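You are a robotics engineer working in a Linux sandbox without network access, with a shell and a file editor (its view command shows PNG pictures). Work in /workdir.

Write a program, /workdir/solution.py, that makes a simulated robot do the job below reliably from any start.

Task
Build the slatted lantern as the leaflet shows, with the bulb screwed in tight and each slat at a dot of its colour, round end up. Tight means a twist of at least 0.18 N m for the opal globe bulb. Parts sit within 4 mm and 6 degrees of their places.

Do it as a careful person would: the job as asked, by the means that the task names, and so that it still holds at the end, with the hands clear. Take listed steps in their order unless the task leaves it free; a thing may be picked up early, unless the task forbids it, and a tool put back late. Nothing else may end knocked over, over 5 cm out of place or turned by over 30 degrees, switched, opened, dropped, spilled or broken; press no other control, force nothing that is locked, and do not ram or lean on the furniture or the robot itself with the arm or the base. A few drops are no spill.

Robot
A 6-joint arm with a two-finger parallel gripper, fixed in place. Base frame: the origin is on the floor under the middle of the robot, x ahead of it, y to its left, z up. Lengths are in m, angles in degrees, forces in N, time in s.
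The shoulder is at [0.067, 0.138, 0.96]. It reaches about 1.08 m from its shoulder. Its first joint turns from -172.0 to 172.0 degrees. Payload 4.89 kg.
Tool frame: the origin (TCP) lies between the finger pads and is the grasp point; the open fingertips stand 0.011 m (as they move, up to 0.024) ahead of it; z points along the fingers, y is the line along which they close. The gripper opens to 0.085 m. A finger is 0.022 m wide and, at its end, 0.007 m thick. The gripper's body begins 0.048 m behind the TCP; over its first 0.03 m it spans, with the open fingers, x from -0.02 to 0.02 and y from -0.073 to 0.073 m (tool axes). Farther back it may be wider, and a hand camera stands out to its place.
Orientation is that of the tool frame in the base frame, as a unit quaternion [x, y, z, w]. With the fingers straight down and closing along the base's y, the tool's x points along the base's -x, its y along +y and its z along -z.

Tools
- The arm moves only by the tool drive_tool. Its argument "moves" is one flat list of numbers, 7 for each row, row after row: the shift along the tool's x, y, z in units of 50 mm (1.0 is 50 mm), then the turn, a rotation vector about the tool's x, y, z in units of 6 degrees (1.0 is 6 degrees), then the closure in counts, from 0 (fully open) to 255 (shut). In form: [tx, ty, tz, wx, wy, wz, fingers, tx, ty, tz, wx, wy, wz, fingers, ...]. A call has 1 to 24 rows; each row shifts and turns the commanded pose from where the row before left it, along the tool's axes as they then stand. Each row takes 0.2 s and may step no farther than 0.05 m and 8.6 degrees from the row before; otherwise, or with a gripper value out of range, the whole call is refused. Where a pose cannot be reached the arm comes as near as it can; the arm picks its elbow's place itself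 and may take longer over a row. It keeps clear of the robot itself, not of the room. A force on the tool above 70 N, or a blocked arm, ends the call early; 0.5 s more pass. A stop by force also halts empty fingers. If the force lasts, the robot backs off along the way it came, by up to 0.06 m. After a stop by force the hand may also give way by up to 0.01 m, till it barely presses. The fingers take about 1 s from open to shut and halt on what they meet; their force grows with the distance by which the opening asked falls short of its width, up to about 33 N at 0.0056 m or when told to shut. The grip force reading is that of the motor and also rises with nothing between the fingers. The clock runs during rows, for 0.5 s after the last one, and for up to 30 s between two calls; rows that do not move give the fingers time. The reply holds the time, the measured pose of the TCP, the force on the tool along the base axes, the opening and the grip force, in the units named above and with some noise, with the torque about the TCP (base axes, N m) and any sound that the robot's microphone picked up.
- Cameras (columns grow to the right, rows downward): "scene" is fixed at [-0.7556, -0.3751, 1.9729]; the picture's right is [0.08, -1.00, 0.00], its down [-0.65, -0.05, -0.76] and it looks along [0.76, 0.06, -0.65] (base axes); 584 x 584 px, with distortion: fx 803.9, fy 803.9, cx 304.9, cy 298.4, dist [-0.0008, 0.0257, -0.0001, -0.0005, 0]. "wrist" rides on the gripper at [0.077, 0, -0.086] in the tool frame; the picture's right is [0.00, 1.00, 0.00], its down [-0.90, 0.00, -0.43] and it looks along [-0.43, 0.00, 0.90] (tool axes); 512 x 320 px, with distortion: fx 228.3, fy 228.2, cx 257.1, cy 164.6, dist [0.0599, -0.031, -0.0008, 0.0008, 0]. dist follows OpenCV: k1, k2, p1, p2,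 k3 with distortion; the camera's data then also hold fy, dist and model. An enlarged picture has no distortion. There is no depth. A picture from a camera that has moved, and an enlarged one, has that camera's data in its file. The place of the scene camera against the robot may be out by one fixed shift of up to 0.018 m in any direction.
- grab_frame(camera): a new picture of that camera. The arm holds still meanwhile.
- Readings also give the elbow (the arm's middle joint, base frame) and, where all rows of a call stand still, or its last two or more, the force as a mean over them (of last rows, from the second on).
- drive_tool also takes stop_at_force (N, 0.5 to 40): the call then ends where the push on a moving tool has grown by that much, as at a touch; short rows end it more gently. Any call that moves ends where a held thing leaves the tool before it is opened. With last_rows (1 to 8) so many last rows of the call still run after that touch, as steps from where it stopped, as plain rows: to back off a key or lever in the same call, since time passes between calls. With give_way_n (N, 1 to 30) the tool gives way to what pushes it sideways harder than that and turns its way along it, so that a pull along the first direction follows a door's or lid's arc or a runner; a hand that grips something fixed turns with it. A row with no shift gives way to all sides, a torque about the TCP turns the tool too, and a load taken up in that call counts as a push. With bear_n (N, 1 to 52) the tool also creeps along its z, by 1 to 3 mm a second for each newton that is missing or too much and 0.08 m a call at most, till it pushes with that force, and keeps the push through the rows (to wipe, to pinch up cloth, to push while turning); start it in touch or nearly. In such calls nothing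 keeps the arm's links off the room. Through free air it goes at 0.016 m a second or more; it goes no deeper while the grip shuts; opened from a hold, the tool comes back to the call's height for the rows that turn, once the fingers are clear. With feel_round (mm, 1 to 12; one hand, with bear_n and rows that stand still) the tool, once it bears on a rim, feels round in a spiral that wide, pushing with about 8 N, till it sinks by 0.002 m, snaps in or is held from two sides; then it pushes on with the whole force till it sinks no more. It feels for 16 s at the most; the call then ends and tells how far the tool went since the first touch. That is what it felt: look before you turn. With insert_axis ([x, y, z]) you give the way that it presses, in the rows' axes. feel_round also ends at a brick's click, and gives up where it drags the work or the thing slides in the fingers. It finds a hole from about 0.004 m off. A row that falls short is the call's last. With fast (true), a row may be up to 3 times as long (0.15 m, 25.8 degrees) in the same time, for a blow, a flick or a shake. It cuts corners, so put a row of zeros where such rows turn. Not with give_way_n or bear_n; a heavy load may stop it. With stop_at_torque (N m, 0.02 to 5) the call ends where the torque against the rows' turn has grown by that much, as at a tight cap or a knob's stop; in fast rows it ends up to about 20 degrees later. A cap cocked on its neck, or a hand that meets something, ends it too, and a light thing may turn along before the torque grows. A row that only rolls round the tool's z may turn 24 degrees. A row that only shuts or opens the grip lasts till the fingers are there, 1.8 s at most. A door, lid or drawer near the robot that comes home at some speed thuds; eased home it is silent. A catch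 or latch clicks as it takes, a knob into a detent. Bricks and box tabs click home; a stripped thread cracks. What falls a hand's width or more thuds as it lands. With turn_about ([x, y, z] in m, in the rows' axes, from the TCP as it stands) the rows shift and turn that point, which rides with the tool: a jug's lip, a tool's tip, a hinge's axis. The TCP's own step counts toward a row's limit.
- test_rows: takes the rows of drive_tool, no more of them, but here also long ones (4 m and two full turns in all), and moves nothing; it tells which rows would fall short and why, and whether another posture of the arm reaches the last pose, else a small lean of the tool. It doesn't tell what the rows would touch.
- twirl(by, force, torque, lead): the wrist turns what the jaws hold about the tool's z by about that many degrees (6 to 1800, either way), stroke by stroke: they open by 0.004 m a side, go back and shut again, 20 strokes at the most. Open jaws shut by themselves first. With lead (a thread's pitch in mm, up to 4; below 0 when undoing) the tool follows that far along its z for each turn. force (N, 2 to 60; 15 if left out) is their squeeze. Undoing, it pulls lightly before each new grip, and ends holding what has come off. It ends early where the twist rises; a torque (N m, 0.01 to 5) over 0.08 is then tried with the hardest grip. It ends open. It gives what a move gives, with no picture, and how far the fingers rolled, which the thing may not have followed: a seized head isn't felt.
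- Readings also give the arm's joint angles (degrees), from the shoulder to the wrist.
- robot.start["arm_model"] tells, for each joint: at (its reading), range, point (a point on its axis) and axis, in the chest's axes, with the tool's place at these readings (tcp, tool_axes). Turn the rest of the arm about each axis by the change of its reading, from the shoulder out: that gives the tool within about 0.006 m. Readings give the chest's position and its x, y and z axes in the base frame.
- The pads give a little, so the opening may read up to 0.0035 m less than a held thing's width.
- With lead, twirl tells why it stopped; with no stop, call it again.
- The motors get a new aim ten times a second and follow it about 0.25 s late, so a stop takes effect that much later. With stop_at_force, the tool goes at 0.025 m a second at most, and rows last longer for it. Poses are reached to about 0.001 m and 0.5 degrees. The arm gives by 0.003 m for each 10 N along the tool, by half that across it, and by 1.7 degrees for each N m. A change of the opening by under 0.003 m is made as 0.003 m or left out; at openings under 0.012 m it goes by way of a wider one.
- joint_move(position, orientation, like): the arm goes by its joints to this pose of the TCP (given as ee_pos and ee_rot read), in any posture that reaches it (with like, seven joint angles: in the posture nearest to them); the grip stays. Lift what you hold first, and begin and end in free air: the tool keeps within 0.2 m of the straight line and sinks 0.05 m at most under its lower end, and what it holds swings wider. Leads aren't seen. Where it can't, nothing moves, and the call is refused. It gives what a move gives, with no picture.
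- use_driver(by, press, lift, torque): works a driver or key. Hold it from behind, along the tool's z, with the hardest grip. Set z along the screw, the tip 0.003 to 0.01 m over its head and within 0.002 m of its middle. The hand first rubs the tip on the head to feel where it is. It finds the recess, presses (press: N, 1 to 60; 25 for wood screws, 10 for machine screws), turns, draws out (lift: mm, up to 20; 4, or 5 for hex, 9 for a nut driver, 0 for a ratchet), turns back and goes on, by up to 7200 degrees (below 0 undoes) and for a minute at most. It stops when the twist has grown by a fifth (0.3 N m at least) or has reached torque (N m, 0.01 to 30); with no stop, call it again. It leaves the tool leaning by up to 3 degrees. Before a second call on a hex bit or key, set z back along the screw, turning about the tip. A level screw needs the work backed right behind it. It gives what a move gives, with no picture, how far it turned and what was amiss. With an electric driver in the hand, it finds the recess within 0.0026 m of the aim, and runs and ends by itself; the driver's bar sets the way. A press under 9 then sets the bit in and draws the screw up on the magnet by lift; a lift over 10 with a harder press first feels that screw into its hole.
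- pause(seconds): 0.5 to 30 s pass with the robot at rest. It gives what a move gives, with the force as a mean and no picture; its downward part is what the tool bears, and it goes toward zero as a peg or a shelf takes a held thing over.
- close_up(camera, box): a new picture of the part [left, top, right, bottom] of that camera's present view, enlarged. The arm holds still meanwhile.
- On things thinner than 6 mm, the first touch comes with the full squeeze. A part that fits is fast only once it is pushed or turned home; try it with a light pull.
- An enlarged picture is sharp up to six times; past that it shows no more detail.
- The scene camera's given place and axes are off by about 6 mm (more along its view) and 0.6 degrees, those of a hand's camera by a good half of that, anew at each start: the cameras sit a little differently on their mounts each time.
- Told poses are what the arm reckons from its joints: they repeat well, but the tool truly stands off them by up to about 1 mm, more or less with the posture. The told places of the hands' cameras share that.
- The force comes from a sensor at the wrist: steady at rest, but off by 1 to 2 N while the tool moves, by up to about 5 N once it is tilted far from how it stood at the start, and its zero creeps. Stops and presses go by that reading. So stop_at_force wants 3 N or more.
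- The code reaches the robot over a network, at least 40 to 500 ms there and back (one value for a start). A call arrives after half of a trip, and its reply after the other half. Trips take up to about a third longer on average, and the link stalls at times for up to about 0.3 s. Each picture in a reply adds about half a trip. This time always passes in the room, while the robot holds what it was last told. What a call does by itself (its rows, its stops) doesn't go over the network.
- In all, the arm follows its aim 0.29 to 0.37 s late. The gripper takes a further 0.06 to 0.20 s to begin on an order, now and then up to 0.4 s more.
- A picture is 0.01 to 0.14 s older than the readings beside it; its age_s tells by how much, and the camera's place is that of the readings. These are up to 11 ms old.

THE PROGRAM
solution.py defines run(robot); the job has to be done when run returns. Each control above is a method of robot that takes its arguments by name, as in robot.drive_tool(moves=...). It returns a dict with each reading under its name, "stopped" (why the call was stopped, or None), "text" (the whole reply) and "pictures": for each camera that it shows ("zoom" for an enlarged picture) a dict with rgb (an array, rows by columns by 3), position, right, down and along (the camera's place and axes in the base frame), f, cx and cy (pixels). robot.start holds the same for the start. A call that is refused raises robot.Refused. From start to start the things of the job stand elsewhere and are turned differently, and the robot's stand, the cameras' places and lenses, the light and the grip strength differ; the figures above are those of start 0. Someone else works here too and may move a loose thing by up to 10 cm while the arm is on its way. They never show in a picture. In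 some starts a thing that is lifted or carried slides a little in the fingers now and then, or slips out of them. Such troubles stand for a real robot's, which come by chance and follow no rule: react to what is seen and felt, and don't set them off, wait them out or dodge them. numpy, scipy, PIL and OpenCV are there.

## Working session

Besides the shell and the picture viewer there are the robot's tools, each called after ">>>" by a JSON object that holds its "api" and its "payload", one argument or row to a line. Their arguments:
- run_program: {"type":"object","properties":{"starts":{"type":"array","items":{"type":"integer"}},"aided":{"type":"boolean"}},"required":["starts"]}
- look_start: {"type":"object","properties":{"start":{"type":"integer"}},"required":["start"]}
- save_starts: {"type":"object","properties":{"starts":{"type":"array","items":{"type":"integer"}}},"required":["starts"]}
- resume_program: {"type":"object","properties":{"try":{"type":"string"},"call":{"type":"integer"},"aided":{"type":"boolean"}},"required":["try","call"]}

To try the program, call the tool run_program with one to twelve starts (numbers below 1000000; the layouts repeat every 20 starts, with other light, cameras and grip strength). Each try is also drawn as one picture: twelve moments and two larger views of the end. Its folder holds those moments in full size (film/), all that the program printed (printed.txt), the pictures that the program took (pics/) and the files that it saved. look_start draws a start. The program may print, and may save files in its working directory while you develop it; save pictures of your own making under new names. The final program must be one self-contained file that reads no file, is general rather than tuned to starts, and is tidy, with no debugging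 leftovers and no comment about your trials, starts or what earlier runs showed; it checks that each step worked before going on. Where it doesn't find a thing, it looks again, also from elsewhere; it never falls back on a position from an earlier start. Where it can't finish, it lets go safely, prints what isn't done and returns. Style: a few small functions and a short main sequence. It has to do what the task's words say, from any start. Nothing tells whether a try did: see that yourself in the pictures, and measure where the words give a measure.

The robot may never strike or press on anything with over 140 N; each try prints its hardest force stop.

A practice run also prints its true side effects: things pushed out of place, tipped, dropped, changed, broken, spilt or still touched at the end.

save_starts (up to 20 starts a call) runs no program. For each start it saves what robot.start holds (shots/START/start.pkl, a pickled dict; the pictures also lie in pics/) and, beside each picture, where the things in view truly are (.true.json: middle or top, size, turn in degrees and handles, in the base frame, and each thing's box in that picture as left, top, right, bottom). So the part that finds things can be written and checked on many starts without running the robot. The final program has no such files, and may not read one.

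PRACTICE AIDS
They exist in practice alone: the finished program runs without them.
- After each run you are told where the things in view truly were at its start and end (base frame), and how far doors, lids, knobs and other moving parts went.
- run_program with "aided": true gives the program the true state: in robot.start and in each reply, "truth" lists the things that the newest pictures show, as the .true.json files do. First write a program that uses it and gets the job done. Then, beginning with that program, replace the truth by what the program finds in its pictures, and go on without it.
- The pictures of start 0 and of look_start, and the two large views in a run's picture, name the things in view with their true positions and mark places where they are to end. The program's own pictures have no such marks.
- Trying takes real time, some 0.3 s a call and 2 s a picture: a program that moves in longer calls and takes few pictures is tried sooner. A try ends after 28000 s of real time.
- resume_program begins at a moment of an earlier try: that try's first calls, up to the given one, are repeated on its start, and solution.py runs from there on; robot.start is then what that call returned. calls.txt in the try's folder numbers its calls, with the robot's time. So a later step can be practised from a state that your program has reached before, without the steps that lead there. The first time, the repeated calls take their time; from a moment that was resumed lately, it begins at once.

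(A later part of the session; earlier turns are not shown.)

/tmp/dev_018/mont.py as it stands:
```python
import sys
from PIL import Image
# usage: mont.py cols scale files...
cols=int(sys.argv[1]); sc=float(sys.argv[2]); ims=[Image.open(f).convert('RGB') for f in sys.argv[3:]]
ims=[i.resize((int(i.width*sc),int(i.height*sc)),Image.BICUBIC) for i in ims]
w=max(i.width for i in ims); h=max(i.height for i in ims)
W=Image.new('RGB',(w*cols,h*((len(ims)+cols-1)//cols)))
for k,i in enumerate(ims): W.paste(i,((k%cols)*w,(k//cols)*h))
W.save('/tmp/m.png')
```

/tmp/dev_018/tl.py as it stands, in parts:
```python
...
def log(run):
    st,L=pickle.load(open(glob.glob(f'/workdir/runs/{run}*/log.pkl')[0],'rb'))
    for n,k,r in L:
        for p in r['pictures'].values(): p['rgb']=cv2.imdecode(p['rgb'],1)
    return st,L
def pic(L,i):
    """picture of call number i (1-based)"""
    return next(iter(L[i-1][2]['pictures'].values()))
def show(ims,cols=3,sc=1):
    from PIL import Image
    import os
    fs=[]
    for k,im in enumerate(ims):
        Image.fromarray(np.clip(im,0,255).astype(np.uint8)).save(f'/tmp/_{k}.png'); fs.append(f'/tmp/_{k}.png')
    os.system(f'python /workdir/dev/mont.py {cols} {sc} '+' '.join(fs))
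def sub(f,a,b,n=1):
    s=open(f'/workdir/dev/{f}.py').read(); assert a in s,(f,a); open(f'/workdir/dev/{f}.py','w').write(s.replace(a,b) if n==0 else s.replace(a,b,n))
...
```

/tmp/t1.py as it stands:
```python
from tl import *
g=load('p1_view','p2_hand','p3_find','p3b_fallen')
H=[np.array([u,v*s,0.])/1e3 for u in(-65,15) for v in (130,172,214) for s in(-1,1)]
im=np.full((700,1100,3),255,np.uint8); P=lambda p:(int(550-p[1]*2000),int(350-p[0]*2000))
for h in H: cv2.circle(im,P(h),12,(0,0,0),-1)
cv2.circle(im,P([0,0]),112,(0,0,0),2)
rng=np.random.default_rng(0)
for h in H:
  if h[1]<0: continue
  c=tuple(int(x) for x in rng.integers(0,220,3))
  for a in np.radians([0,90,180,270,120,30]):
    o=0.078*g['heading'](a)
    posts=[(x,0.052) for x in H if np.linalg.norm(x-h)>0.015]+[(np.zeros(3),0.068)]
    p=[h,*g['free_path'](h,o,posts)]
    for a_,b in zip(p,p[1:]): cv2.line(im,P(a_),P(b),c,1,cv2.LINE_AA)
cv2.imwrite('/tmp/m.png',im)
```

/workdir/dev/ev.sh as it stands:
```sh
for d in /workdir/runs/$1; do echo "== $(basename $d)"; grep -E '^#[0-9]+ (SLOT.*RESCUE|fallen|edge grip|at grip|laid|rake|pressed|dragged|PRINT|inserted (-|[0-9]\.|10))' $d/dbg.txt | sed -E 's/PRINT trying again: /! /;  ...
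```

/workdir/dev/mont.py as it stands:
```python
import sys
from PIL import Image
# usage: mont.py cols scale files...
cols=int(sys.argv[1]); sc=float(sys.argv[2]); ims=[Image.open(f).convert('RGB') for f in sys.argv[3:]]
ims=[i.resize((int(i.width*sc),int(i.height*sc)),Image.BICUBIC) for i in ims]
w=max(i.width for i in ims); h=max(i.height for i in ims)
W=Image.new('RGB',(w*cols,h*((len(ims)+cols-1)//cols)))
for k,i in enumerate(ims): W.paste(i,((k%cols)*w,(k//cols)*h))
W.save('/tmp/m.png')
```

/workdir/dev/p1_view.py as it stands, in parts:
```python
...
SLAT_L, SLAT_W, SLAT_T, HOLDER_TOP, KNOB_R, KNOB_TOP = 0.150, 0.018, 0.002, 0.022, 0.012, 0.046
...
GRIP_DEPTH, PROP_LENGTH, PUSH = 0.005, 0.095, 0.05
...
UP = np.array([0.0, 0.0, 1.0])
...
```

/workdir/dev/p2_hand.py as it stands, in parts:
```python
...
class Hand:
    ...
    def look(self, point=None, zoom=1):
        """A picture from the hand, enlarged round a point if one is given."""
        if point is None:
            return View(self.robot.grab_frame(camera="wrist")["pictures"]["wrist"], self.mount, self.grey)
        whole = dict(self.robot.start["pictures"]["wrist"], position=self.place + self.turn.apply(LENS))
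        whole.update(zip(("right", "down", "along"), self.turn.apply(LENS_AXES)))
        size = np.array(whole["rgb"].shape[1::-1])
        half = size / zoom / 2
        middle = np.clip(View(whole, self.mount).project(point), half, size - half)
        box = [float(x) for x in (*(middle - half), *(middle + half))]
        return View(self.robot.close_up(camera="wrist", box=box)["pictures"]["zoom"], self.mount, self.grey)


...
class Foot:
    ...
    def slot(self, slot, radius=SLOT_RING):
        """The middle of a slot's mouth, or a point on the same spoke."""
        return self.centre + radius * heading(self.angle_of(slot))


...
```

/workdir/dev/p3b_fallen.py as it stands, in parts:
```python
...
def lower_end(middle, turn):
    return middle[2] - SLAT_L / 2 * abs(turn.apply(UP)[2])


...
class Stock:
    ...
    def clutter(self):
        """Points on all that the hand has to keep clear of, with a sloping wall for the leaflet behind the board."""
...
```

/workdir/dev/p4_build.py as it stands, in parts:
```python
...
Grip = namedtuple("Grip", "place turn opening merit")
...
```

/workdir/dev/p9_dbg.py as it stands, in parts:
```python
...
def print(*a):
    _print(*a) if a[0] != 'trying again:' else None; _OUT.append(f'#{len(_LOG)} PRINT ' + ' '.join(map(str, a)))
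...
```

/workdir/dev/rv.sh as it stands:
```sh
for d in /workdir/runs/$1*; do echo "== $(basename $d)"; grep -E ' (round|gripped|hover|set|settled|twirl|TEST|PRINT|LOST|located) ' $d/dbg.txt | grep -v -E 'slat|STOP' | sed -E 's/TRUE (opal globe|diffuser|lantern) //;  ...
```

```bash
cd /workdir; grep -c 'TEST drop' runs/043*/dbg.txt | tr '\n' ' '; echo; sh dev/ev.sh '043*' 130 45
```

```text
runs/043_start0/dbg.txt:4 runs/043_start1/dbg.txt:2 runs/043_start10/dbg.txt:2 runs/043_start11/dbg.txt:6 runs/043_start2/dbg.txt:10 runs/043_start3/dbg.txt:2 runs/043_start4/dbg.txt:0 runs/043_start5/dbg.txt:6 runs/043_start6/dbg.txt:8 runs/043_start7/dbg.txt:4 runs/043_start8/dbg.txt:4 runs/043_start9/dbg.txt:6 
== 043_start0
#281 ! (TEST drop carry row 7)
#299 SLOT 8 plain RESCUE
#319 fallen plain 0.5 [543.9 -421.3 761.2] tilt 90.4 way 43.6 true [([0.543, -0.4, 0.7], 90)]
#326 rake [15.0 0.0 -27.2] [34.4 -36.2 0.0] [-0.2 0.2 -0.9]
#332 pressed [0.8 0.2 -3.0] [0.9 -0.8 0.4]
#334 dragged [34.7 -35.0 -3.1] [0.0 0.0 1.3]
#369 fallen plain 0.5 [570.7 -439.8 760.9] tilt 90.0 way 64.4 true [([0.5, -0.439, 0.7], 90)]
#379 edge grip [-0.0 20.8 -7.7] slant 20.0 tilt 19.9 way -119.9
#385 at grip [-0.3 -0.0 -3.5] [0.5 -0.7 3.0]
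#395 laid [-0.5 -0.6 0.0] [1.6 1.3 1.7]
#408 fallen plain 0.7 [371.4 -582.1 796.5] tilt 61.7 way -165.0 true [([0.371, -0.581, 0.795], 62)]
#414 at grip [-0.0 -0.1 -1.4] [-2.1 -2.1 -0.9]
#558 ! (TEST drop carry row 1)
#576 SLOT 9 blue RESCUE
#596 fallen blue 0.2 [631.1 -146.0 790.0] tilt 89.9 way 134.9 true [([0.631, -0.144, 0.7], 90)]
#604 fallen blue 0.2 [631.1 -146.3 790.1] tilt 89.6 way 135.0 true [([0.631, -0.144, 0.7], 90)]
#612 fallen blue 0.2 [631.6 -145.2 787.0] tilt 89.6 way 134.9 true [([0.631, -0.144, 0.7], 90)]
#620 fallen blue 0.0 [666.3 -178.6 786.2] tilt 131.9 way -33.0 true [([0.631, -0.144, 0.7], 90)]
#632 ! there is no room to take up the fallen slat
#650 SLOT 9 blue RESCUE
#670 fallen blue 0.2 [632.1 -144.9 790.0] tilt 90.0 way 134.9 true [([0.631, -0.144, 0.7], 90)]
#678 fallen blue 0.2 [631.1 -145.5 792.5] tilt 90.4 way 134.9 true [([0.631, -0.144, 0.7], 90)]
#686 fallen blue 0.2 [631.0 -146.2 790.4] tilt 89.9 way 134.9 true [([0.631, -0.144, 0.7], 90)]
#694 fallen blue 0.2 [632.1 -144.9 790.1] tilt 90.0 way 134.9 true [([0.631, -0.144, 0.7], 90)]
#702 fallen blue 0.2 [631.9 -144.5 789.8] tilt 90.0 way 134.9 true [([0.631, -0.144, 0.7], 90)]
#714 ! there is no room to take up the fallen slat
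#732 SLOT 9 blue RESCUE
#752 fallen blue 0.2 [630.9 -145.8 789.8] tilt 90.1 way 134.9 true [([0.631, -0.144, 0.7], 90)]
#760 fallen blue 0.2 [631.3 -146.3 790.1] tilt 89.5 way 135.0 true [([0.631, -0.144, 0.7], 90)]
#768 fallen blue 0.2 [631.9 -144.7 790.3] tilt 89.7 way 134.9 true [([0.631, -0.144, 0.7], 90)]
#776 fallen blue 0.2 [632.0 -144.5 790.0] tilt 90.0 way 134.9 true [([0.631, -0.144, 0.7], 90)]
#784 fallen blue 0.2 [621.0 -146.9 800.7] tilt 89.7 way -45.1 true [([0.631, -0.144, 0.7], 90)]
#796 ! there is no room to take up the fallen slat
#814 SLOT 9 blue RESCUE
#834 fallen blue 0.2 [632.1 -144.8 789.6] tilt 90.0 way 134.9 true [([0.631, -0.144, 0.7], 90)]
#842 fallen blue 0.2 [631.9 -144.9 790.1] tilt 90.0 way 134.9 true [([0.631, -0.144, 0.7], 90)]
#850 fallen blue 0.2 [632.6 -146.1 786.9] tilt 90.2 way -45.0 true [([0.631, -0.144, 0.7], 90)]
#858 fallen blue 0.2 [631.3 -146.3 790.4] tilt 89.7 way 135.0 true [([0.631, -0.144, 0.7], 90)]
#866 fallen blue 0.0 [671.2 -184.3 790.7] tilt 150.1 way 13.8 true [([0.631, -0.144, 0.7], 90)]
#878 ! there is no room to take up the fallen slat
#896 PRINT not done: slats, lid (1 of the slats are not in their slots)
== 043_start1
#358 ! (TEST drop carry row 4)
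#376 SLOT 3 blue RESCUE
#396 fallen blue 0.5 [533.0 -413.2 834.9] tilt 15.7 way 45.8 true [([0.533, -0.414, 0.831], 16)]
#419 edge grip [-0.0 19.4 -31.1] slant 45.0 tilt 29.3 way -119.9
#424 at grip [-0.7 0.9 -0.8] [0.9 -0.1 2.5]
#434 laid [-1.2 0.1 1.5] [1.2 -0.6 1.7]
#446 fallen blue 0.8 [443.5 -649.8 796.2] tilt 62.6 way -165.2 true [([0.444, -0.649, 0.794], 63)]
#452 at grip [-0.0 0.4 -0.9] [0.8 -1.2 3.5]
#485 ! (stopped in row 7; the commanded pose is now the measured one)
#512 ! (stopped in row 7; the commanded pose is now the measured one)
#607 ! (stopped in row 11; the commanded pose is now the measured one)
#637 ! (stopped in row 4; the commanded pose is now the measured one)
== 043_start10
#200 ! (TEST drop carry row 7)
#218 SLOT 10 red RESCUE
#238 fallen red 0.4 [617.5 -419.3 762.1] tilt 89.5 way -141.3 true [([0.618, -0.4, 0.764], 90)]
#246 rake [-15.0 -0.0 -54.4] [31.2 -39.0 0.0] [-0.3 0.3 -0.8]
#252 pressed [-0.5 -0.2 -2.6] [-0.4 1.3 0.2]
#254 dragged [29.9 -38.6 -1.1] [-0.6 2.2 1.3]
#289 fallen red 0.7 [631.7 -444.3 761.2] tilt 90.1 way -154.2 true [([0.633, -0.444, 0.7], 90)]
#303 edge grip [0.0 20.8 -7.7] slant 20.0 tilt 19.8 way -119.9
#309 at grip [-0.2 -0.3 -2.8] [0.3 0.1 3.0]
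#318 laid [0.9 -0.4 -0.4] [0.7 1.3 2.5]
#331 fallen red 0.7 [408.0 -613.7 795.5] tilt 62.5 way -164.4 true [([0.409, -0.614, 0.794], 63)]
#337 at grip [-0.7 -0.1 0.4] [-0.5 -1.6 -1.2]
== 043_start11
#154 ! (TEST drop carry row 1)
#172 SLOT 4 red RESCUE
#192 fallen red 0.7 [513.4 -318.9 766.5] tilt 85.0 way 45.7 true [([0.512, -0.319, 0.766], 85)]
#200 edge grip [-0.0 20.4 -54.9] slant 14.0 tilt 9.0 way 225.0
#205 at grip [-0.9 0.5 -1.7] [0.9 0.1 1.1]
#214 laid [-0.0 -0.4 -0.1] [1.3 0.8 1.3]
#226 fallen red 0.7 [447.1 -588.4 794.3] tilt 63.1 way -179.5 true [([0.446, -0.588, 0.794], 63)]
#232 at grip [-0.4 0.0 -0.0] [-1.0 0.0 0.4]
#303 inserted 10.1 [-0.6 -0.1 9.5]
#327 ! (stopped in row 7; the commanded pose is now the measured one)
#356 ! (TEST drop carry row 1)
#439 ! (TEST drop carry row 1)
#457 SLOT 8 plain RESCUE
#477 fallen plain 0.2 [391.5 -437.4 837.2] tilt 176.3 way -62.6 true [([0.3, -0.438, 0.834], 3), ([0.425, -0.472, 0.841], 31)]
#485 fallen plain 0.2 [426.1 -471.6 838.8] tilt 30.8 way 134.9 true [([0.3, -0.438, 0.834], 3), ([0.425, -0.472, 0.841], 31)]
#493 fallen plain 0.2 [424.8 -471.5 840.5] tilt 30.8 way 132.3 true [([0.3, -0.438, 0.834], 3), ([0.425, -0.472, 0.841], 31)]
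#501 fallen plain 0.2 [390.7 -438.3 834.5] tilt 3.1 way 122.2 true [([0.3, -0.438, 0.834], 3), ([0.425, -0.472, 0.841], 31)]
#509 fallen plain 0.0 [894.9 -345.4 750.9] tilt 139.0 way -16.0 true [([0.3, -0.438, 0.834], 3), ([0.425, -0.472, 0.841], 31)]
#517 fallen plain 0.0 [855.3 -350.7 795.1] tilt 144.0 way -6.3 true [([0.3, -0.438, 0.834], 3), ([0.425, -0.472, 0.841], 31)]
#525 fallen plain 0.0 [826.9 -375.7 794.8] tilt 134.8 way 0.2 true [([0.3, -0.438, 0.834], 3), ([0.425, -0.472, 0.841], 31)]
#533 fallen plain 0.0 [414.7 -595.0 794.2] tilt 150.7 way -104.8 true [([0.3, -0.438, 0.834], 3), ([0.425, -0.472, 0.841], 31)]
#539 at grip [-0.9 0.0 -0.0] [1.0 -0.4 0.3]
#551 ! the slat's lower end is not to be seen
#570 SLOT 8 plain RESCUE
#590 fallen plain 0.2 [657.4 -444.4 761.5] tilt 90.5 way -5.6 true [([0.587, -0.421, 0.764], 88), ([0.656, -0.444, 0.7], 90)]
#598 fallen plain 0.2 [657.4 -444.5 760.9] tilt 90.5 way -5.6 true [([0.587, -0.421, 0.764], 88), ([0.656, -0.444, 0.7], 90)]
#606 fallen plain 0.2 [588.9 -420.6 764.0] tilt 88.6 way -21.2 true [([0.587, -0.421, 0.764], 88), ([0.656, -0.444, 0.7], 90)]
#614 fallen plain 0.2 [588.9 -420.6 764.4] tilt 88.5 way -21.0 true [([0.587, -0.421, 0.764], 88), ([0.656, -0.444, 0.7], 90)]
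#622 fallen plain 0.0 [402.9 -580.1 811.9] tilt 150.8 way -65.0 true [([0.587, -0.421, 0.764], 88), ([0.656, -0.444, 0.7], 90)]
#630 fallen plain 0.0 [491.0 -157.5 784.5] tilt 91.6 way 29.8 true [([0.587, -0.421, 0.764], 88), ([0.656, -0.444, 0.7], 90)]
#638 fallen plain 0.0 [778.1 -424.7 832.1] tilt 31.7 way 160.9 true [([0.587, -0.421, 0.764], 88), ([0.656, -0.444, 0.7], 90)]
#646 fallen plain 0.0 [520.1 -153.5 862.2] tilt 21.2 way 29.1 true [([0.587, -0.421, 0.764], 88), ([0.656, -0.444, 0.7], 90)]
#660 edge grip [0.0 20.8 -2.3] slant 20.0 tilt 20.5 way -105.0
#666 at grip [0.1 -0.3 -2.5] [0.6 0.2 2.8]
#675 laid [0.9 0.2 -0.2] [1.5 -0.5 0.9]
#687 fallen plain 0.4 [443.8 -572.0 793.8] tilt 63.3 way -147.8 true [([0.513, -0.535, 0.776], 77), ([0.443, -0.572, 0.794], 63)]
#693 at grip [-0.9 0.0 -0.4] [-1.3 -0.1 0.1]
#714 SLOT 11 plain RESCUE
#734 fallen plain 0.1 [424.2 -559.9 854.6] tilt 155.0 way -126.9 true [([0.535, -0.5, 0.7], 90)]
#742 fallen plain 0.3 [536.2 -520.1 761.3] tilt 89.4 way -154.0 true [([0.535, -0.5, 0.7], 90)]
#756 edge grip [0.0 20.8 7.7] slant 20.0 tilt 19.4 way -120.0
#762 at grip [-0.3 -0.0 -2.9] [0.8 -0.5 2.9]
#771 laid [0.9 -0.2 -0.7] [1.6 0.0 0.7]
#783 fallen plain 0.3 [444.6 -580.3 794.9] tilt 62.6 way -164.3 true [([0.444, -0.5, 0.794], 63)]
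#815 fallen plain 0.6 [444.7 -580.1 795.4] tilt 62.3 way -164.4 true [([0.444, -0.5, 0.794], 63)]
== 043_start2
#178 ! (TEST drop carry row 8)
#196 SLOT 7 red RESCUE
#216 fallen red 0.5 [599.7 -377.2 760.5] tilt 89.9 way 37.6 true [([0.6, -0.378, 0.7], 90)]
#224 edge grip [0.0 20.8 -62.3] slant 20.0 tilt 19.9 way -119.9
#230 at grip [-0.0 1.1 -3.6] [-0.4 0.3 4.1]
#240 laid [0.5 0.1 0.4] [-0.2 0.8 1.4]
#252 fallen red 0.7 [408.7 -542.4 794.8] tilt 62.7 way -165.1 true [([0.409, -0.544, 0.794], 63)]
#258 at grip [-0.3 0.1 -0.9] [0.9 0.2 -0.5]
#344 ! (TEST drop carry row 5)
#362 SLOT 5 plain RESCUE
#382 fallen plain 0.7 [432.1 -259.6 760.7] tilt 90.0 way 42.9 true [([0.432, -0.261, 0.7], 90)]
#396 edge grip [0.0 20.8 -7.7] slant 20.0 tilt 19.9 way -119.9
#402 at grip [0.3 -0.1 -3.5] [0.7 0.7 3.6]
#412 laid [0.2 0.2 -0.4] [-0.5 1.0 1.8]
#425 fallen plain 0.7 [409.4 -541.2 794.7] tilt 62.7 way -165.3 true [([0.409, -0.542, 0.794], 63)]
#431 at grip [0.7 -0.1 0.6] [1.2 0.4 0.0]
#464 ! (TEST drop carry row 6)
#482 SLOT 8 plain RESCUE
#502 fallen plain 0.6 [559.0 -415.9 760.6] tilt 90.5 way 45.9 true [([0.558, -0.417, 0.7], 90)]
#521 edge grip [-0.0 20.4 -24.9] slant 14.0 tilt 14.5 way -89.9
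#527 at grip [0.3 -0.1 -3.3] [-0.4 0.2 3.1]
#537 laid [-0.4 -0.1 -0.4] [-0.5 0.6 1.0]
#549 fallen plain 0.7 [400.9 -528.0 794.7] tilt 62.7 way -135.1 true [([0.401, -0.529, 0.794], 63)]
#555 at grip [0.0 0.8 -0.6] [0.9 0.7 -0.1]
#614 ! (TEST drop carry row 2)
#632 SLOT 0 blue RESCUE
#652 fallen blue 0.7 [618.9 -269.7 819.9] tilt 37.2 way -135.4 true [([0.619, -0.271, 0.819], 37)]
#666 edge grip [0.0 20.8 2.2] slant 30.0 tilt 22.7 way 225.0
#671 at grip [0.1 -0.8 0.1] [-0.3 1.1 1.1]
#681 laid [-0.1 -0.3 -0.1] [0.1 -0.2 1.4]
#693 fallen blue 0.9 [409.2 -550.8 794.8] tilt 62.3 way 179.4 true [([0.409, -0.552, 0.794], 62)]
#699 at grip [-0.8 -0.0 -0.9] [1.5 0.2 -1.3]
#761 ! (TEST drop carry row 8)
#779 SLOT 6 blue RESCUE
#799 fallen blue 0.6 [656.7 -310.9 760.6] tilt 89.7 way -133.0 true [([0.657, -0.312, 0.7], 90)]
#815 edge grip [0.0 20.8 -37.7] slant 20.0 tilt 20.2 way -119.9
#821 at grip [0.1 0.7 -3.7] [-1.1 0.5 3.4]
#830 laid [-0.4 -0.1 -0.1] [0.1 1.0 2.0]
#843 fallen blue 0.9 [407.2 -542.5 795.3] tilt 62.0 way -165.1 true [([0.407, -0.544, 0.795], 62)]
#849 at grip [0.0 0.6 -0.0] [1.4 0.8 -0.1]
== 043_start3
#177 ! (TEST drop carry row 9)
#195 SLOT 7 red RESCUE
#215 fallen red 0.7 [748.5 -364.8 760.0] tilt 89.7 way 47.6 true [([0.749, -0.364, 0.7], 90)]
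#223 edge grip [-0.0 20.8 -2.3] slant 20.0 tilt 19.7 way -119.9
#229 at grip [0.3 -0.5 -4.3] [-0.4 -0.4 2.8]
#239 laid [0.4 -0.4 -1.8] [-0.3 0.1 0.2]
#251 fallen red 0.5 [513.2 -510.3 796.0] tilt 62.0 way -165.0 true [([0.514, -0.5, 0.795], 62)]
#257 at grip [0.1 -0.6 -0.4] [-1.4 -0.1 0.5]
== 043_start4
#138 ! the tube did not go into its seat
== 043_start5
#125 ! (TEST drop carry row 0)
#154 ! (TEST drop carry row 2)
#172 SLOT 1 red RESCUE
#192 fallen red 0.3 [611.3 -370.9 780.0] tilt 75.8 way -121.0 true [([0.611, -0.3, 0.7], 76)]
#201 edge grip [0.0 20.4 -54.9] slant 14.0 tilt 0.1 way -120.0
#206 at grip [-0.8 -0.8 -0.5] [-0.3 0.3 1.3]
#215 laid [-0.3 0.2 -1.3] [0.0 0.3 0.9]
#227 fallen red 0.6 [479.5 -688.1 795.3] tilt 62.5 way -164.9 true [([0.4, -0.687, 0.794], 63)]
#233 at grip [0.0 -0.2 -0.6] [-1.9 0.1 6.9]
#491 ! (TEST drop gripped row 4)
== 043_start6
#125 ! (TEST drop carry row 3)
#143 SLOT 1 red RESCUE
#163 fallen red 0.3 [588.9 -189.6 760.7] tilt 90.4 way -153.2 true [([0.589, -0.1, 0.7], 90)]
#171 fallen red 0.3 [588.8 -189.4 760.7] tilt 90.3 way -153.2 true [([0.589, -0.1, 0.7], 90)]
#179 edge grip [0.0 20.8 -2.3] slant 20.0 tilt 20.3 way 224.9
#185 at grip [0.2 -0.3 -3.9] [0.0 -0.4 2.1]
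#194 laid [-0.2 0.3 0.1] [0.8 -1.6 0.1]
#206 fallen red 0.6 [481.2 -549.7 795.6] tilt 62.2 way 179.5 true [([0.4, -0.551, 0.794], 63)]
#212 at grip [0.0 -0.4 -1.7] [-1.8 0.7 -1.3]
#270 ! (TEST drop gripped row 4)
#507 ! (TEST drop carry row 6)
#525 SLOT 6 blue RESCUE
#545 fallen blue 0.5 [739.2 -285.5 765.5] tilt 86.8 way -135.8 true [([0.739, -0.286, 0.764], 87)]
#557 edge grip [-0.0 20.8 -7.7] slant 20.0 tilt 23.1 way -120.0
#562 at grip [-0.7 0.5 0.4] [1.0 -0.5 0.8]
#571 laid [-0.3 -0.0 0.2] [2.2 -1.7 1.8]
#584 fallen blue 0.9 [479.0 -542.8 795.5] tilt 62.3 way -165.0 true [([0.479, -0.544, 0.794], 62)]
#590 at grip [0.0 0.4 -1.5] [-2.8 1.1 -0.4]
#621 ! (TEST drop gripped row 3)
== 043_start7
#227 ! (TEST drop carry row 0)
#308 ! (TEST drop carry row 8)
#326 SLOT 8 plain RESCUE
#346 fallen plain 0.6 [586.3 -389.6 761.6] tilt 90.3 way 35.7 true [([0.586, -0.388, 0.7], 90)]
#354 edge grip [0.0 16.2 74.8] slant 60.0 tilt 60.3 way 224.9
#360 at grip [0.1 0.4 -5.7] [-1.3 -1.2 3.3]
#363 ! (stopped in row 4; the commanded pose is now the measured one)
#381 SLOT 8 plain RESCUE
#401 fallen plain 0.6 [566.7 -389.4 761.3] tilt 90.3 way 31.5 true [([0.566, -0.388, 0.7], 90)]
#408 rake [15.0 -0.0 -13.6] [26.1 -42.6 0.0] [-0.1 0.2 -0.9]
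#414 pressed [-0.6 -0.1 -3.0] [0.1 -0.3 1.0]
#416 dragged [24.9 -41.5 -3.1] [0.0 0.3 0.4]
#451 fallen plain 0.6 [590.7 -417.0 761.5] tilt 90.1 way 50.4 true [([0.5, -0.416, 0.7], 90)]
#461 edge grip [0.0 20.8 -7.7] slant 20.0 tilt 19.8 way -120.0
#467 at grip [0.3 -0.3 -3.3] [0.3 1.8 2.2]
#477 laid [0.9 0.3 -0.5] [-0.8 -1.2 1.7]
#490 fallen plain 0.7 [408.2 -546.0 795.6] tilt 62.3 way -164.1 true [([0.408, -0.545, 0.794], 62)]
#496 at grip [-0.2 -0.4 -0.4] [0.2 1.3 -1.6]
#676 ! (stopped in row 9; the commanded pose is now the measured one)
== 043_start8
#306 ! (TEST drop carry row 10)
#324 SLOT 11 plain RESCUE
#344 fallen plain 0.7 [579.3 -265.7 761.0] tilt 90.0 way 46.6 true [([0.5, -0.266, 0.7], 90)]
#360 edge grip [-0.0 20.8 47.7] slant 20.0 tilt 20.0 way -105.0
#366 at grip [-0.6 -0.5 -3.3] [-0.2 0.0 3.4]
#376 laid [-0.1 -0.2 -1.5] [0.7 0.0 0.4]
#388 fallen plain 0.6 [509.7 -571.2 795.8] tilt 62.2 way -150.3 true [([0.5, -0.572, 0.794], 62)]
#394 at grip [-0.6 -0.2 -0.1] [-1.0 1.4 0.3]
#478 ! (TEST drop carry row 2)
#496 SLOT 6 blue RESCUE
#516 fallen blue 0.8 [819.0 -56.0 761.1] tilt 91.1 way 46.1 true [([0.819, -0.057, 0.7], 90)]
#529 edge grip [-0.0 20.8 -52.3] slant 20.0 tilt 21.1 way -120.0
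#535 at grip [-0.6 -0.2 -2.2] [-0.5 -1.3 3.6]
#545 laid [0.7 -0.4 1.6] [0.1 -0.5 1.6]
#557 fallen blue 0.8 [512.7 -580.3 796.0] tilt 61.8 way -164.5 true [([0.513, -0.581, 0.795], 62)]
#563 at grip [-1.2 -0.5 0.0] [-1.6 1.9 1.0]
#579 inserted 6.0 [0.2 -0.2 1.9]
== 043_start9
#183 ! (TEST drop carry row 5)
#201 SLOT 7 red RESCUE
#221 fallen red 0.5 [678.5 -359.2 760.3] tilt 89.6 way 46.3 true [([0.677, -0.361, 0.7], 90)]
#229 edge grip [0.0 20.8 -57.7] slant 30.0 tilt 29.6 way 224.9
#235 at grip [-0.5 -1.2 -3.9] [0.4 0.6 4.3]
#244 laid [-0.1 0.3 0.3] [0.3 0.9 1.1]
#256 fallen red 0.4 [519.2 -514.6 794.4] tilt 62.9 way 179.2 true [([0.517, -0.516, 0.794], 63)]
#262 at grip [0.4 0.7 0.4] [-1.5 -0.3 0.8]
#449 ! (TEST drop carry row 7)
#467 SLOT 3 blue RESCUE
#479 ! a blue slat is nowhere to be seen
#497 SLOT 3 blue RESCUE
#509 ! a blue slat is nowhere to be seen
#527 SLOT 3 blue RESCUE
#539 ! a blue slat is nowhere to be seen
#557 SLOT 3 blue RESCUE
#569 ! a blue slat is nowhere to be seen
#614 SLOT 6 blue RESCUE
#634 fallen blue 0.0 [778.2 -65.7 874.6] tilt 0.2 way 18.6 true [([0.201, 0.2, 0.001], 90)]
#634 ! a blue slat is nowhere to be seen
#663 ! (TEST drop carry row 18)
#681 PRINT not done: slats, lid (2 of the slats are not in their slots)
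```

```bash
cd /workdir; awk -F'[# ]' '$2>=452 && $2<=660' runs/043_start1/dbg.txt | grep -v -E ' (standing|aim|stock|fit|rolls|streak|workable) ' | cut -c1-190 | head -50; echo; grep -E '^#(4[0-9][0-9]) ' runs/043_start9/dbg.txt | grep -E 'SLOT|gripped|STOP|LOST|sound|heard' | cut -c1-200 | head; sh dev/rv.sh 043_start4 20
```

```text
#452 at grip [-0.07 0.45 -0.93] [0.80 -1.20 3.50]
#453 taken | w 2.0 p [375.50 -667.90 833.10] TRUE blue slat inhand [0.87 -1.03 80.62] tilt 63 yaw 105.0
#458 tip 154.43 -0.20 0.96 0.67
#458 carry
#461 held | w 2.0 p [567.60 -331.20 998.70] TRUE blue slat inhand [0.17 0.48 82.70] tilt 0 yaw -163.0
#463 tip 154.43 -0.00 1.60 0.63
#465 tip 154.43 0.40 1.33 0.62
#471 inserted 14.63 [-0.40 0.00 0.60] | w 2.0 p [579.20 -366.60 927.20] TRUE blue slat inhand [-0.33 0.75 83.20] tilt 1 yaw -163.0
#476 SLOT 6 blue 
#480 slat blue [751.74 -265.30 912.37] -44.90 0.00 0.88
#483 gripped | w 2.0 p [751.50 -264.70 898.90] TRUE blue slat inhand [-0.76 0.36 64.90] tilt 0 yaw -45.0
#485 STOP stopped in row 7: the held thing left the tool; th
#485 PRINT trying again: the hand did not arrive (stopped in row 7: the held thing left the tool; the commanded pose is now the measured one)
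#485 LOST | w 0.0 p [751.50 -264.50 947.90] TRUE blue slat inhand [-1.04 1.80 113.89] tilt 2 yaw -45.0
#503 SLOT 6 blue 
#507 slat blue [695.17 -208.81 912.61] -44.78 0.00 0.87
#510 gripped | w 2.0 p [694.90 -209.20 899.90] TRUE blue slat inhand [0.24 0.28 65.90] tilt 0 yaw -45.0
#512 STOP stopped in row 7: the held thing left the tool; th
#512 PRINT trying again: the hand did not arrive (stopped in row 7: the held thing left the tool; the commanded pose is now the measured one)
#512 LOST | w 0.0 p [694.80 -209.20 949.00] TRUE blue slat inhand [0.39 2.03 114.99] tilt 1 yaw -45.0
#530 SLOT 6 blue 
#534 slat blue [696.81 -207.10 910.47] -44.52 0.00 0.77
#537 gripped | w 2.0 p [696.70 -206.60 900.10] TRUE blue slat inhand [0.05 -0.14 66.10] tilt 1 yaw -45.0
#540 tip 140.00 -1.40 0.59 0.65
#540 carry
#542 held | w 2.0 p [515.10 -428.20 950.60] TRUE blue slat inhand [0.38 0.17 66.60] tilt 0 yaw -73.0
#544 tip 140.00 -1.60 0.56 0.67
#546 tip 140.00 -1.60 0.55 0.68
#550 inserted 13.60 [-0.30 0.30 0.30] | w 2.0 p [548.30 -416.80 913.80] TRUE blue slat inhand [0.00 0.48 65.80] tilt 1 yaw -73.0
#555 SLOT 9 blue 
#559 slat blue [753.92 -262.94 910.54] -44.57 0.00 0.72
#562 gripped | w 2.0 p [753.30 -263.60 900.20] TRUE blue slat inhand [0.01 0.04 66.20] tilt 1 yaw -45.0
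#565 tip 140.00 -1.20 0.66 0.57
#565 carry
#567 held | w 2.0 p [611.70 -481.20 950.30] TRUE blue slat inhand [-0.23 0.26 66.30] tilt 0 yaw 17.0
#569 tip 140.00 -1.60 1.20 0.56
#571 tip 140.00 -1.60 1.29 0.56
#577 inserted 13.50 [-0.50 0.20 0.30] | w 2.0 p [600.50 -447.60 913.90] TRUE blue slat inhand [-0.54 0.58 65.90] tilt 0 yaw 17.0
#594 located lid 0.98
#598 round lid 0.99 [413.10 -659.66 776.40] 49.59 0.09
#601 round lid 1.00 [414.25 -658.33 776.40] 49.79 0.21
#601 round mean [413.68 -659.00 776.40] rise 1.81
#604 gripped | w 23.8 p [413.60 -659.30 808.10] TRUE lantern lid inhand [-0.02 0.47 26.10] tilt 0 yaw -135.0
#606 carry lid
#607 STOP stopped in row 11: the held thing left the tool; t
#607 PRINT trying again: the hand did not arrive (stopped in row 11: the held thing left the tool; the commanded pose is now the measured one)
#607 LOST | w 0.0 p [303.80 -537.30 838.00] TRUE lantern lid inhand [-58.36 -20.23 52.26] tilt 7 yaw -136.0
#613 round lid 0.31 [600.29 -391.66 918.40] 48.51 2.04
#625 located lid 0.88
#629 round lid 0.92 [326.63 -591.90 776.40] 50.46 0.74

#411 SLOT 0 blue 
#418 gripped | w 2.1 p [763.70 -181.80 897.00] TRUE blue slat inhand [-0.65 -1.08 63.00] tilt 0 yaw -45.0
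#438 SLOT 3 blue 
#445 gripped | w 2.1 p [580.20 -365.60 897.40] TRUE blue slat inhand [-0.66 -0.35 63.40] tilt 0 yaw -45.0
#449 STOP TEST drop carry row 7: the held thing left the too
#449 LOST | w 0.0 p [639.20 -188.80 948.00] TRUE plain slat inhand [-46.26 -2.31 107.87] tilt 0 yaw -12.0
#451 heard thud, thud
#467 SLOT 3 blue RESCUE
#479 LOST | w 84.8 p [908.50 -100.30 1057.40] TRUE blue slat inhand [44.61 -78.53 223.15] tilt 0 yaw -45.0
#497 SLOT 3 blue RESCUE
== 043_start4
#30 located bulb 0.75
#34 round bulb 0.95 [677.68 -134.72 805.41] 18.03 0.12
#37 round bulb 0.90 [679.18 -132.45 805.41] 18.25 0.08
#37 round mean [678.43 -133.58 805.41] rise 2.88
#40 gripped | w 33.6 bulb [-0.76 -0.26 18.70] tilt 0 
#44 hover | w 33.6 bulb [-0.69 -0.29 18.50] tilt 0 
#46 set [-0.11 0.12 3.19] [-1.00 -0.50 1.00] | w 33.6 bulb [-0.53 -0.01 18.60] tilt 0 
#49 settled | w 42.0 bulb [-0.57 0.00 18.60] tilt 0 
#51 twirl 526.00  torque asked for | w 48.7 bulb [0.87 0.93 19.91] tilt 0 
#58 round bulb 0.93 [482.72 -371.64 849.41] 17.90 0.14
#61 round bulb 0.97 [484.50 -369.70 849.41] 18.06 0.15
#61 round mean [483.61 -370.67 849.41] rise 2.85
#75 located tube 0.87
#79 round tube 0.83 [199.61 -527.19 858.70] 26.22 0.11
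#82 round tube 0.91 [201.04 -525.48 858.70] 26.16 0.09
#82 round mean [200.33 -526.33 858.70] rise 2.42
#85 gripped | w 56.3 tube [-1.43 0.76 28.50] tilt 0 
#89 hover | w 56.3 tube [-1.53 0.25 58.90] tilt 0 
#92 set [-0.82 -0.22 28.90] [-1.30 -0.30 0.80] | w 56.3 tube [-1.00 0.79 58.60] tilt 0 
#95 set [2.78 -1.02 29.90] [-2.70 -0.40 0.60] | w 56.3 tube [-0.27 0.13 58.60] tilt 2 
```

```bash
cd /workdir; sh dev/rv.sh 043_start4 60 | sed -n 19,48p; ls runs/043_start9/film | head -20
```

```text
#89 hover | w 56.3 tube [-1.53 0.25 58.90] tilt 0 
#92 set [-0.82 -0.22 28.90] [-1.30 -0.30 0.80] | w 56.3 tube [-1.00 0.79 58.60] tilt 0 
#95 set [2.78 -1.02 29.90] [-2.70 -0.40 0.60] | w 56.3 tube [-0.27 0.13 58.60] tilt 2 
#98 set [-2.52 0.98 28.60] [0.50 -0.20 0.70] | w 56.3 tube [-1.97 0.42 58.31] tilt 0 
#101 set [0.78 1.88 29.20] [-2.30 -0.30 0.80] | w 56.3 tube [-1.26 0.44 58.90] tilt 1 
#104 set [-0.72 -1.62 29.20] [-0.70 0.30 0.40] | w 56.3 tube [-0.67 0.64 57.90] tilt 1 
#107 set [-1.72 1.78 28.70] [-0.40 -1.50 0.90] | w 56.3 tube [-1.22 0.10 58.41] tilt 0 
#110 set [1.28 -1.82 29.40] [-0.70 0.20 0.40] | w 56.3 tube [0.31 0.39 58.10] tilt 2 
#115 hover | w 56.3 tube [0.07 0.21 58.70] tilt 2 
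#118 set [0.47 0.23 29.40] [-1.40 -0.10 0.60] | w 56.3 tube [-0.66 0.88 58.10] tilt 2 
#121 set [2.67 -0.07 29.20] [-2.90 -1.50 0.50] | w 56.3 tube [0.16 0.58 57.90] tilt 2 
#124 set [-2.13 0.33 28.70] [0.10 -0.50 0.30] | w 56.3 tube [-1.05 1.19 58.41] tilt 1 
#127 set [0.47 1.83 29.00] [-2.00 -2.60 1.10] | w 56.3 tube [-1.06 0.83 58.70] tilt 0 
#130 set [-0.73 -1.27 28.80] [-0.60 -0.20 0.60] | w 56.3 tube [-1.31 0.61 58.50] tilt 1 
#133 set [-1.83 2.23 28.70] [0.40 -1.80 0.90] | w 56.3 tube [-1.54 0.50 58.40] tilt 0 
#136 set [1.07 -2.37 29.30] [-1.50 0.90 0.40] | w 56.3 tube [-0.03 0.96 58.00] tilt 2 
#138 ! the tube did not go into its seat
#138 LOST | w 56.3 tube [-1.00 0.83 58.30] tilt 1 
#145 round tube 0.27 [495.64 -361.16 884.70] 24.64 1.96
#157 located tube 0.86
#161 round tube 0.83 [201.07 -526.77 858.70] 26.20 0.12
#164 round tube 0.91 [202.22 -525.07 858.70] 26.17 0.10
#164 round mean [201.64 -525.92 858.70] rise 2.19
#167 gripped | w 56.3 tube [0.52 0.65 28.90] tilt 0 
#171 hover | w 56.3 tube [0.54 0.53 29.00] tilt 0 
#174 set [0.88 -0.12 -0.90] [-0.10 -0.70 0.30] | w 56.3 tube [-0.26 0.09 28.80] tilt 0 
#181 round tube 0.83 [483.78 -371.41 884.70] 26.30 0.04
#184 round tube 0.83 [485.09 -369.94 884.70] 26.33 0.06
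#184 round mean [484.43 -370.68 884.70] rise 2.16
#518 located lid 0.98
00_0s.png
01_35s.png
02_63s.png
03_156s.png
04_231s.png
05_298s.png
06_413s.png
07_533s.png
08_731s.png
09_1003s.png
10_1113s.png
11_1275s.png
```

```bash
cd /workdir; cat > /tmp/t2.py <<'EOF'
from tl import *
st,L=log('043_start0')
ims=[pic(L,i)['rgb'] for i in range(589,597) if L[i-1][2]['pictures'] and L[i-1][0]=='close_up']
st,L=log('043_start9')
for i in range(447,453): print(i,L[i-1][0],L[i-1][2].get('ee_pos'),L[i-1][2].get('text','')[-150:].replace('\n',' '))
print(np.array(L[448][1]['moves']).reshape(-1,7))
ims+=[pic(L,i)['rgb'] for i in range(449,456) if L[i-1][2]['pictures']][:2]
show(ims,3,1)
EOF
/tmp/py /tmp/t2.py
```

```text
447 drive_tool [0.5803, -0.366, 0.9475]  turn about the tool's z of: [170.0, -170.0] chest position: [-0.0001, 0.0001, 0.9601] chest axes: [[1.0, 0.0, 0.0], [0.0, 1.0, 0.0], [0.0, 0.0, 1.0]]
448 close_up None 6.01 times; it has an f, cx and cy of its own
449 drive_tool [0.6392, -0.1888, 0.948] bout the tool's z of: [160.0, -190.0] chest position: [-0.0001, 0.0001, 0.9601] chest axes: [[1.0, 0.0001, 0.0], [-0.0001, 1.0, 0.0], [0.0, 0.0, 1.0]]
450 grab_frame None taken
451 drive_tool [0.6392, -0.1888, 0.948] ol's z of: [160.0, -190.0] chest position: [-0.0001, 0.0001, 0.9601] chest axes: [[1.0, 0.0, 0.0], [0.0, 1.0, 0.0], [0.0, 0.0, 1.0]] heard: thud, thud
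452 drive_tool [0.6393, -0.1887, 0.9975]  turn about the tool's z of: [160.0, -190.0] chest position: [-0.0001, 0.0001, 0.9601] chest axes: [[1.0, 0.0, 0.0], [0.0, 1.0, 0.0], [0.0, 0.0, 1.0]]
[[  0.     0.     0.     0.    -0.     0.   255.  ]
 [  0.29   0.37  -0.     0.     0.     0.   255.  ]
 [  0.29   0.37  -0.     0.     0.     0.   255.  ]
 [  0.29   0.37  -0.     0.     0.     0.   255.  ]
 [  0.29   0.37  -0.     0.     0.     0.   255.  ]
 [  0.29   0.37  -0.     0.     0.     0.   255.  ]
 [  0.29   0.37  -0.     0.     0.     0.   255.  ]
 [ -0.03   0.38  -0.     0.     0.     0.   212.7 ]
 [ -0.03   0.38  -0.     0.     0.     0.   212.7 ]
 [ -0.03   0.38  -0.     0.     0.     0.   212.7 ]]
```

View /tmp/m.png

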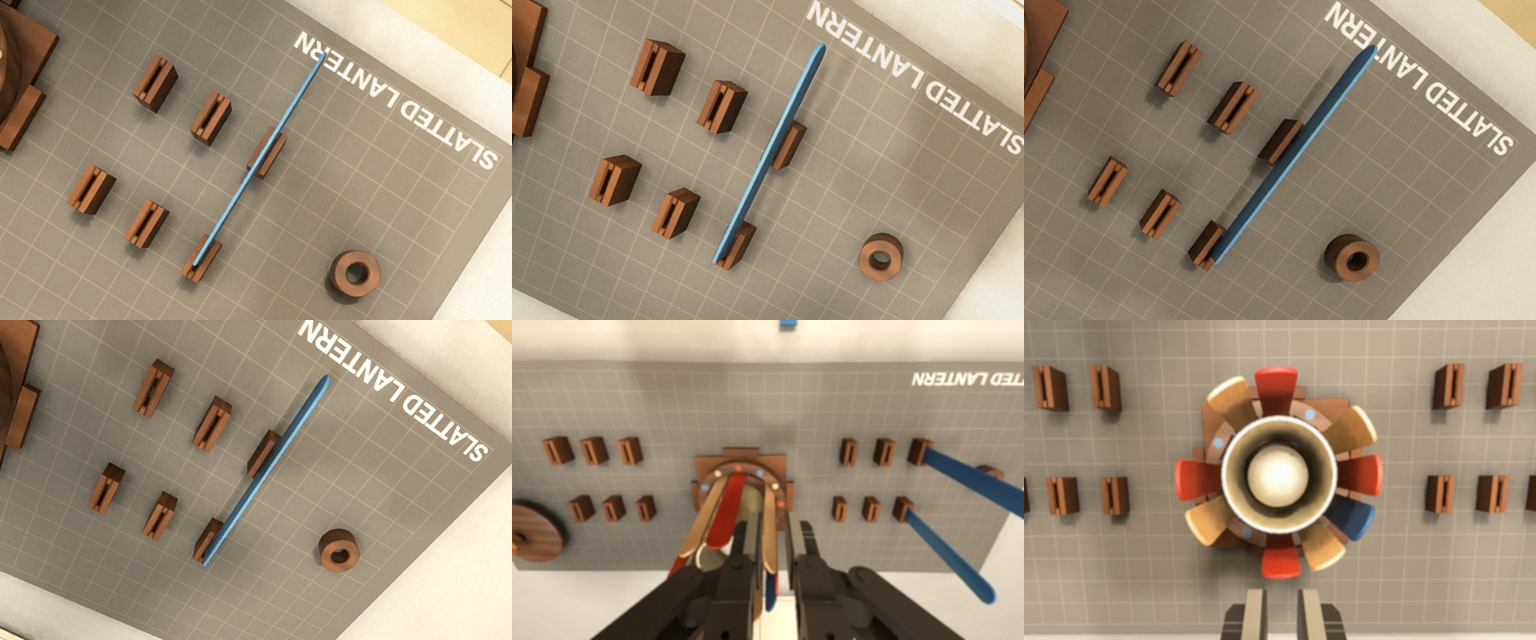

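```bash
cd /workdir; awk -F'[# ]' '$2>=420 && $2<=553' runs/043_start11/dbg.txt | grep -v -E ' (standing|aim|fit|rolls|streak|fallen) ' | cut -c1-190 | head -40; cat > /tmp/t2.py <<'EOF'
from tl import *
st,L=log('043_start11')
ims=[pic(L,i)['rgb'] for i in [479,481,495,497] if L[i-1][2]['pictures']]
ims+=[pic(L,i)['rgb'] for i in range(539,553) if L[i-1][2]['pictures']][:5]
show(ims,3,1)
EOF
/tmp/py /tmp/t2.py
```

```text
#423 inserted 14.43 [0.60 -0.60 0.40] | w 2.0 p [548.60 -326.30 911.20] TRUE plain slat inhand [1.20 0.29 64.20] tilt 0 yaw -103.0
#428 SLOT 8 plain 
#432 slat plain [449.70 -497.18 906.93] -44.28 0.00 0.82
#435 gripped | w 2.0 p [449.50 -497.10 897.60] TRUE plain slat inhand [0.43 -0.28 63.60] tilt 0 yaw -44.0
#438 tip 140.00 -0.80 0.29 0.32
#438 carry
#439 STOP TEST drop carry row 1: the held thing left the too
#439 PRINT trying again: the hand did not arrive (TEST drop carry row 1: the held thing left the tool)
#439 LOST | w 0.0 p [492.50 -518.70 947.40] TRUE plain slat inhand [81.00 -13.53 106.36] tilt 31 yaw -46.0
#457 stock {'red': 0, 'plain': 0, 'blue': 4} 12
#457 SLOT 8 plain RESCUE
#534 workable 2 68.67
#539 at grip [-0.98 0.04 -0.08] [1.00 -0.40 0.30]
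#540 taken | w 2.0 p [401.70 -446.00 899.80] TRUE plain slat inhand [0.45 -0.40 68.38] tilt 30 yaw -47.0
#545 carry
#547 held | w 2.0 p [572.40 -411.10 997.30] TRUE plain slat inhand [0.28 0.02 68.30] tilt 1 yaw -14.0
#551 PRINT trying again: the slat's lower end is not to be seen
#551 LOST | w 2.0 p [572.60 -411.10 950.40] TRUE plain slat inhand [0.47 -0.03 67.40] tilt 1 yaw -14.0
#553 STOP stopped in row 12: the force on the tool changed b
```

View /tmp/m.png

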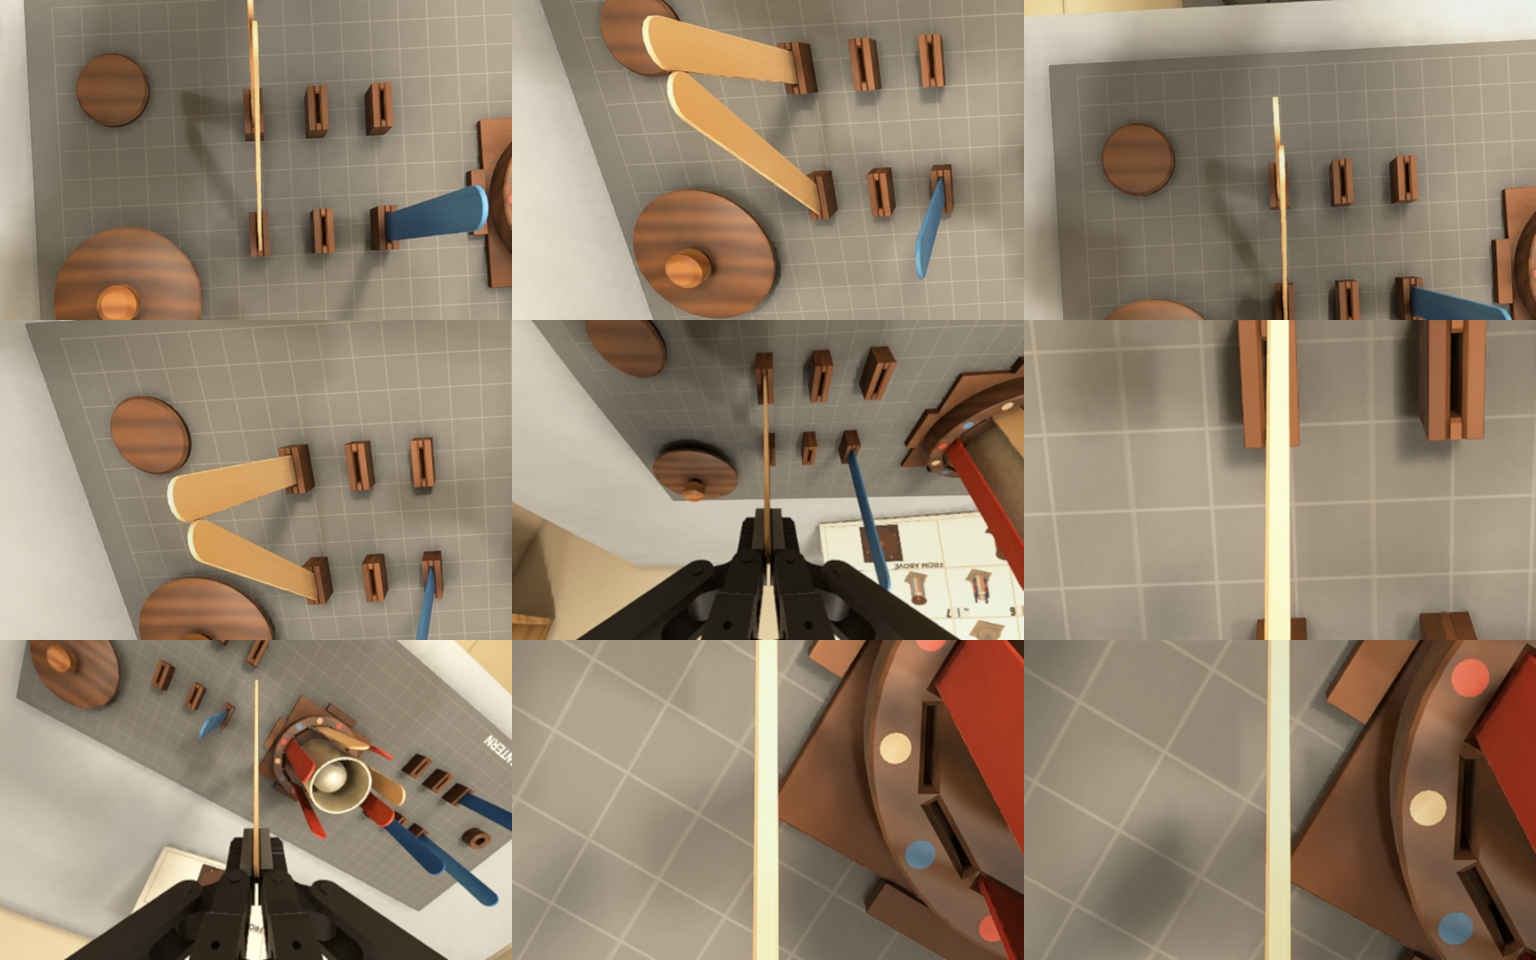

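```bash
cd /workdir; cat > /tmp/e3.py <<'EOF'
from tl import sub
sub('p3b_fallen','cost += 100 * np.clip(radius - np.linalg.norm(towards - share[..., None] * legs, axis=-1), 0, None)','cost += 2000 * np.clip(radius - np.linalg.norm(towards - share[..., None] * legs, axis=-1), 0, None) ** 2')
sub('p4_build','posts + [(foot.centre, 0.068)]), step=0.025, rest=0)','posts + [(foot.centre, 0.085)]), step=0.02, rest=0)')
sub('p4_build','outside = foot.slot(slot, 0.078)','outside = foot.slot(slot, 0.088)')
sub('p1_view','0.0517, 0.115, 5, 0.024','0.0517, 0.125, 5, 0.024')
sub('p4_build','''        yield Grip(middle + turn.apply([0, -GRIP_DEPTH, along]) - corner, held, SLAT_W + 0.008, merit)
''','''        if held.apply(UP)[2] < -0.65:
            yield Grip(middle + turn.apply([0, -GRIP_DEPTH, along]) - corner, held, SLAT_W + 0.008, merit)
''')
sub('p4_build','''    low, tall = (KDTree(clutter[chosen, :2]) for chosen in (clutter[:, 2] < board + 0.03, clutter[:, 2] > board + 0.06))
''','''    low, tall = (KDTree(clutter[clutter[:, 2] > z, :2]) for z in (min(lower_end(middle, turn), board + 0.025) + 0.003, board + 0.06))
''')
sub('p4_build','if gain > 0.003 and stock.on_board','if gain > -0.003 and stock.on_board')
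EOF
/tmp/py /tmp/e3.py; sed -i 's/0.078\*g/0.088*g/; s/for x in H if/for x in H+[np.array([0.055,0.304,0]),np.array([-0.09,0.31,0])] if/; s/0.068)\]/0.085)]/' /tmp/t1.py; /tmp/py /tmp/t1.py
```

```text
(no output)
```

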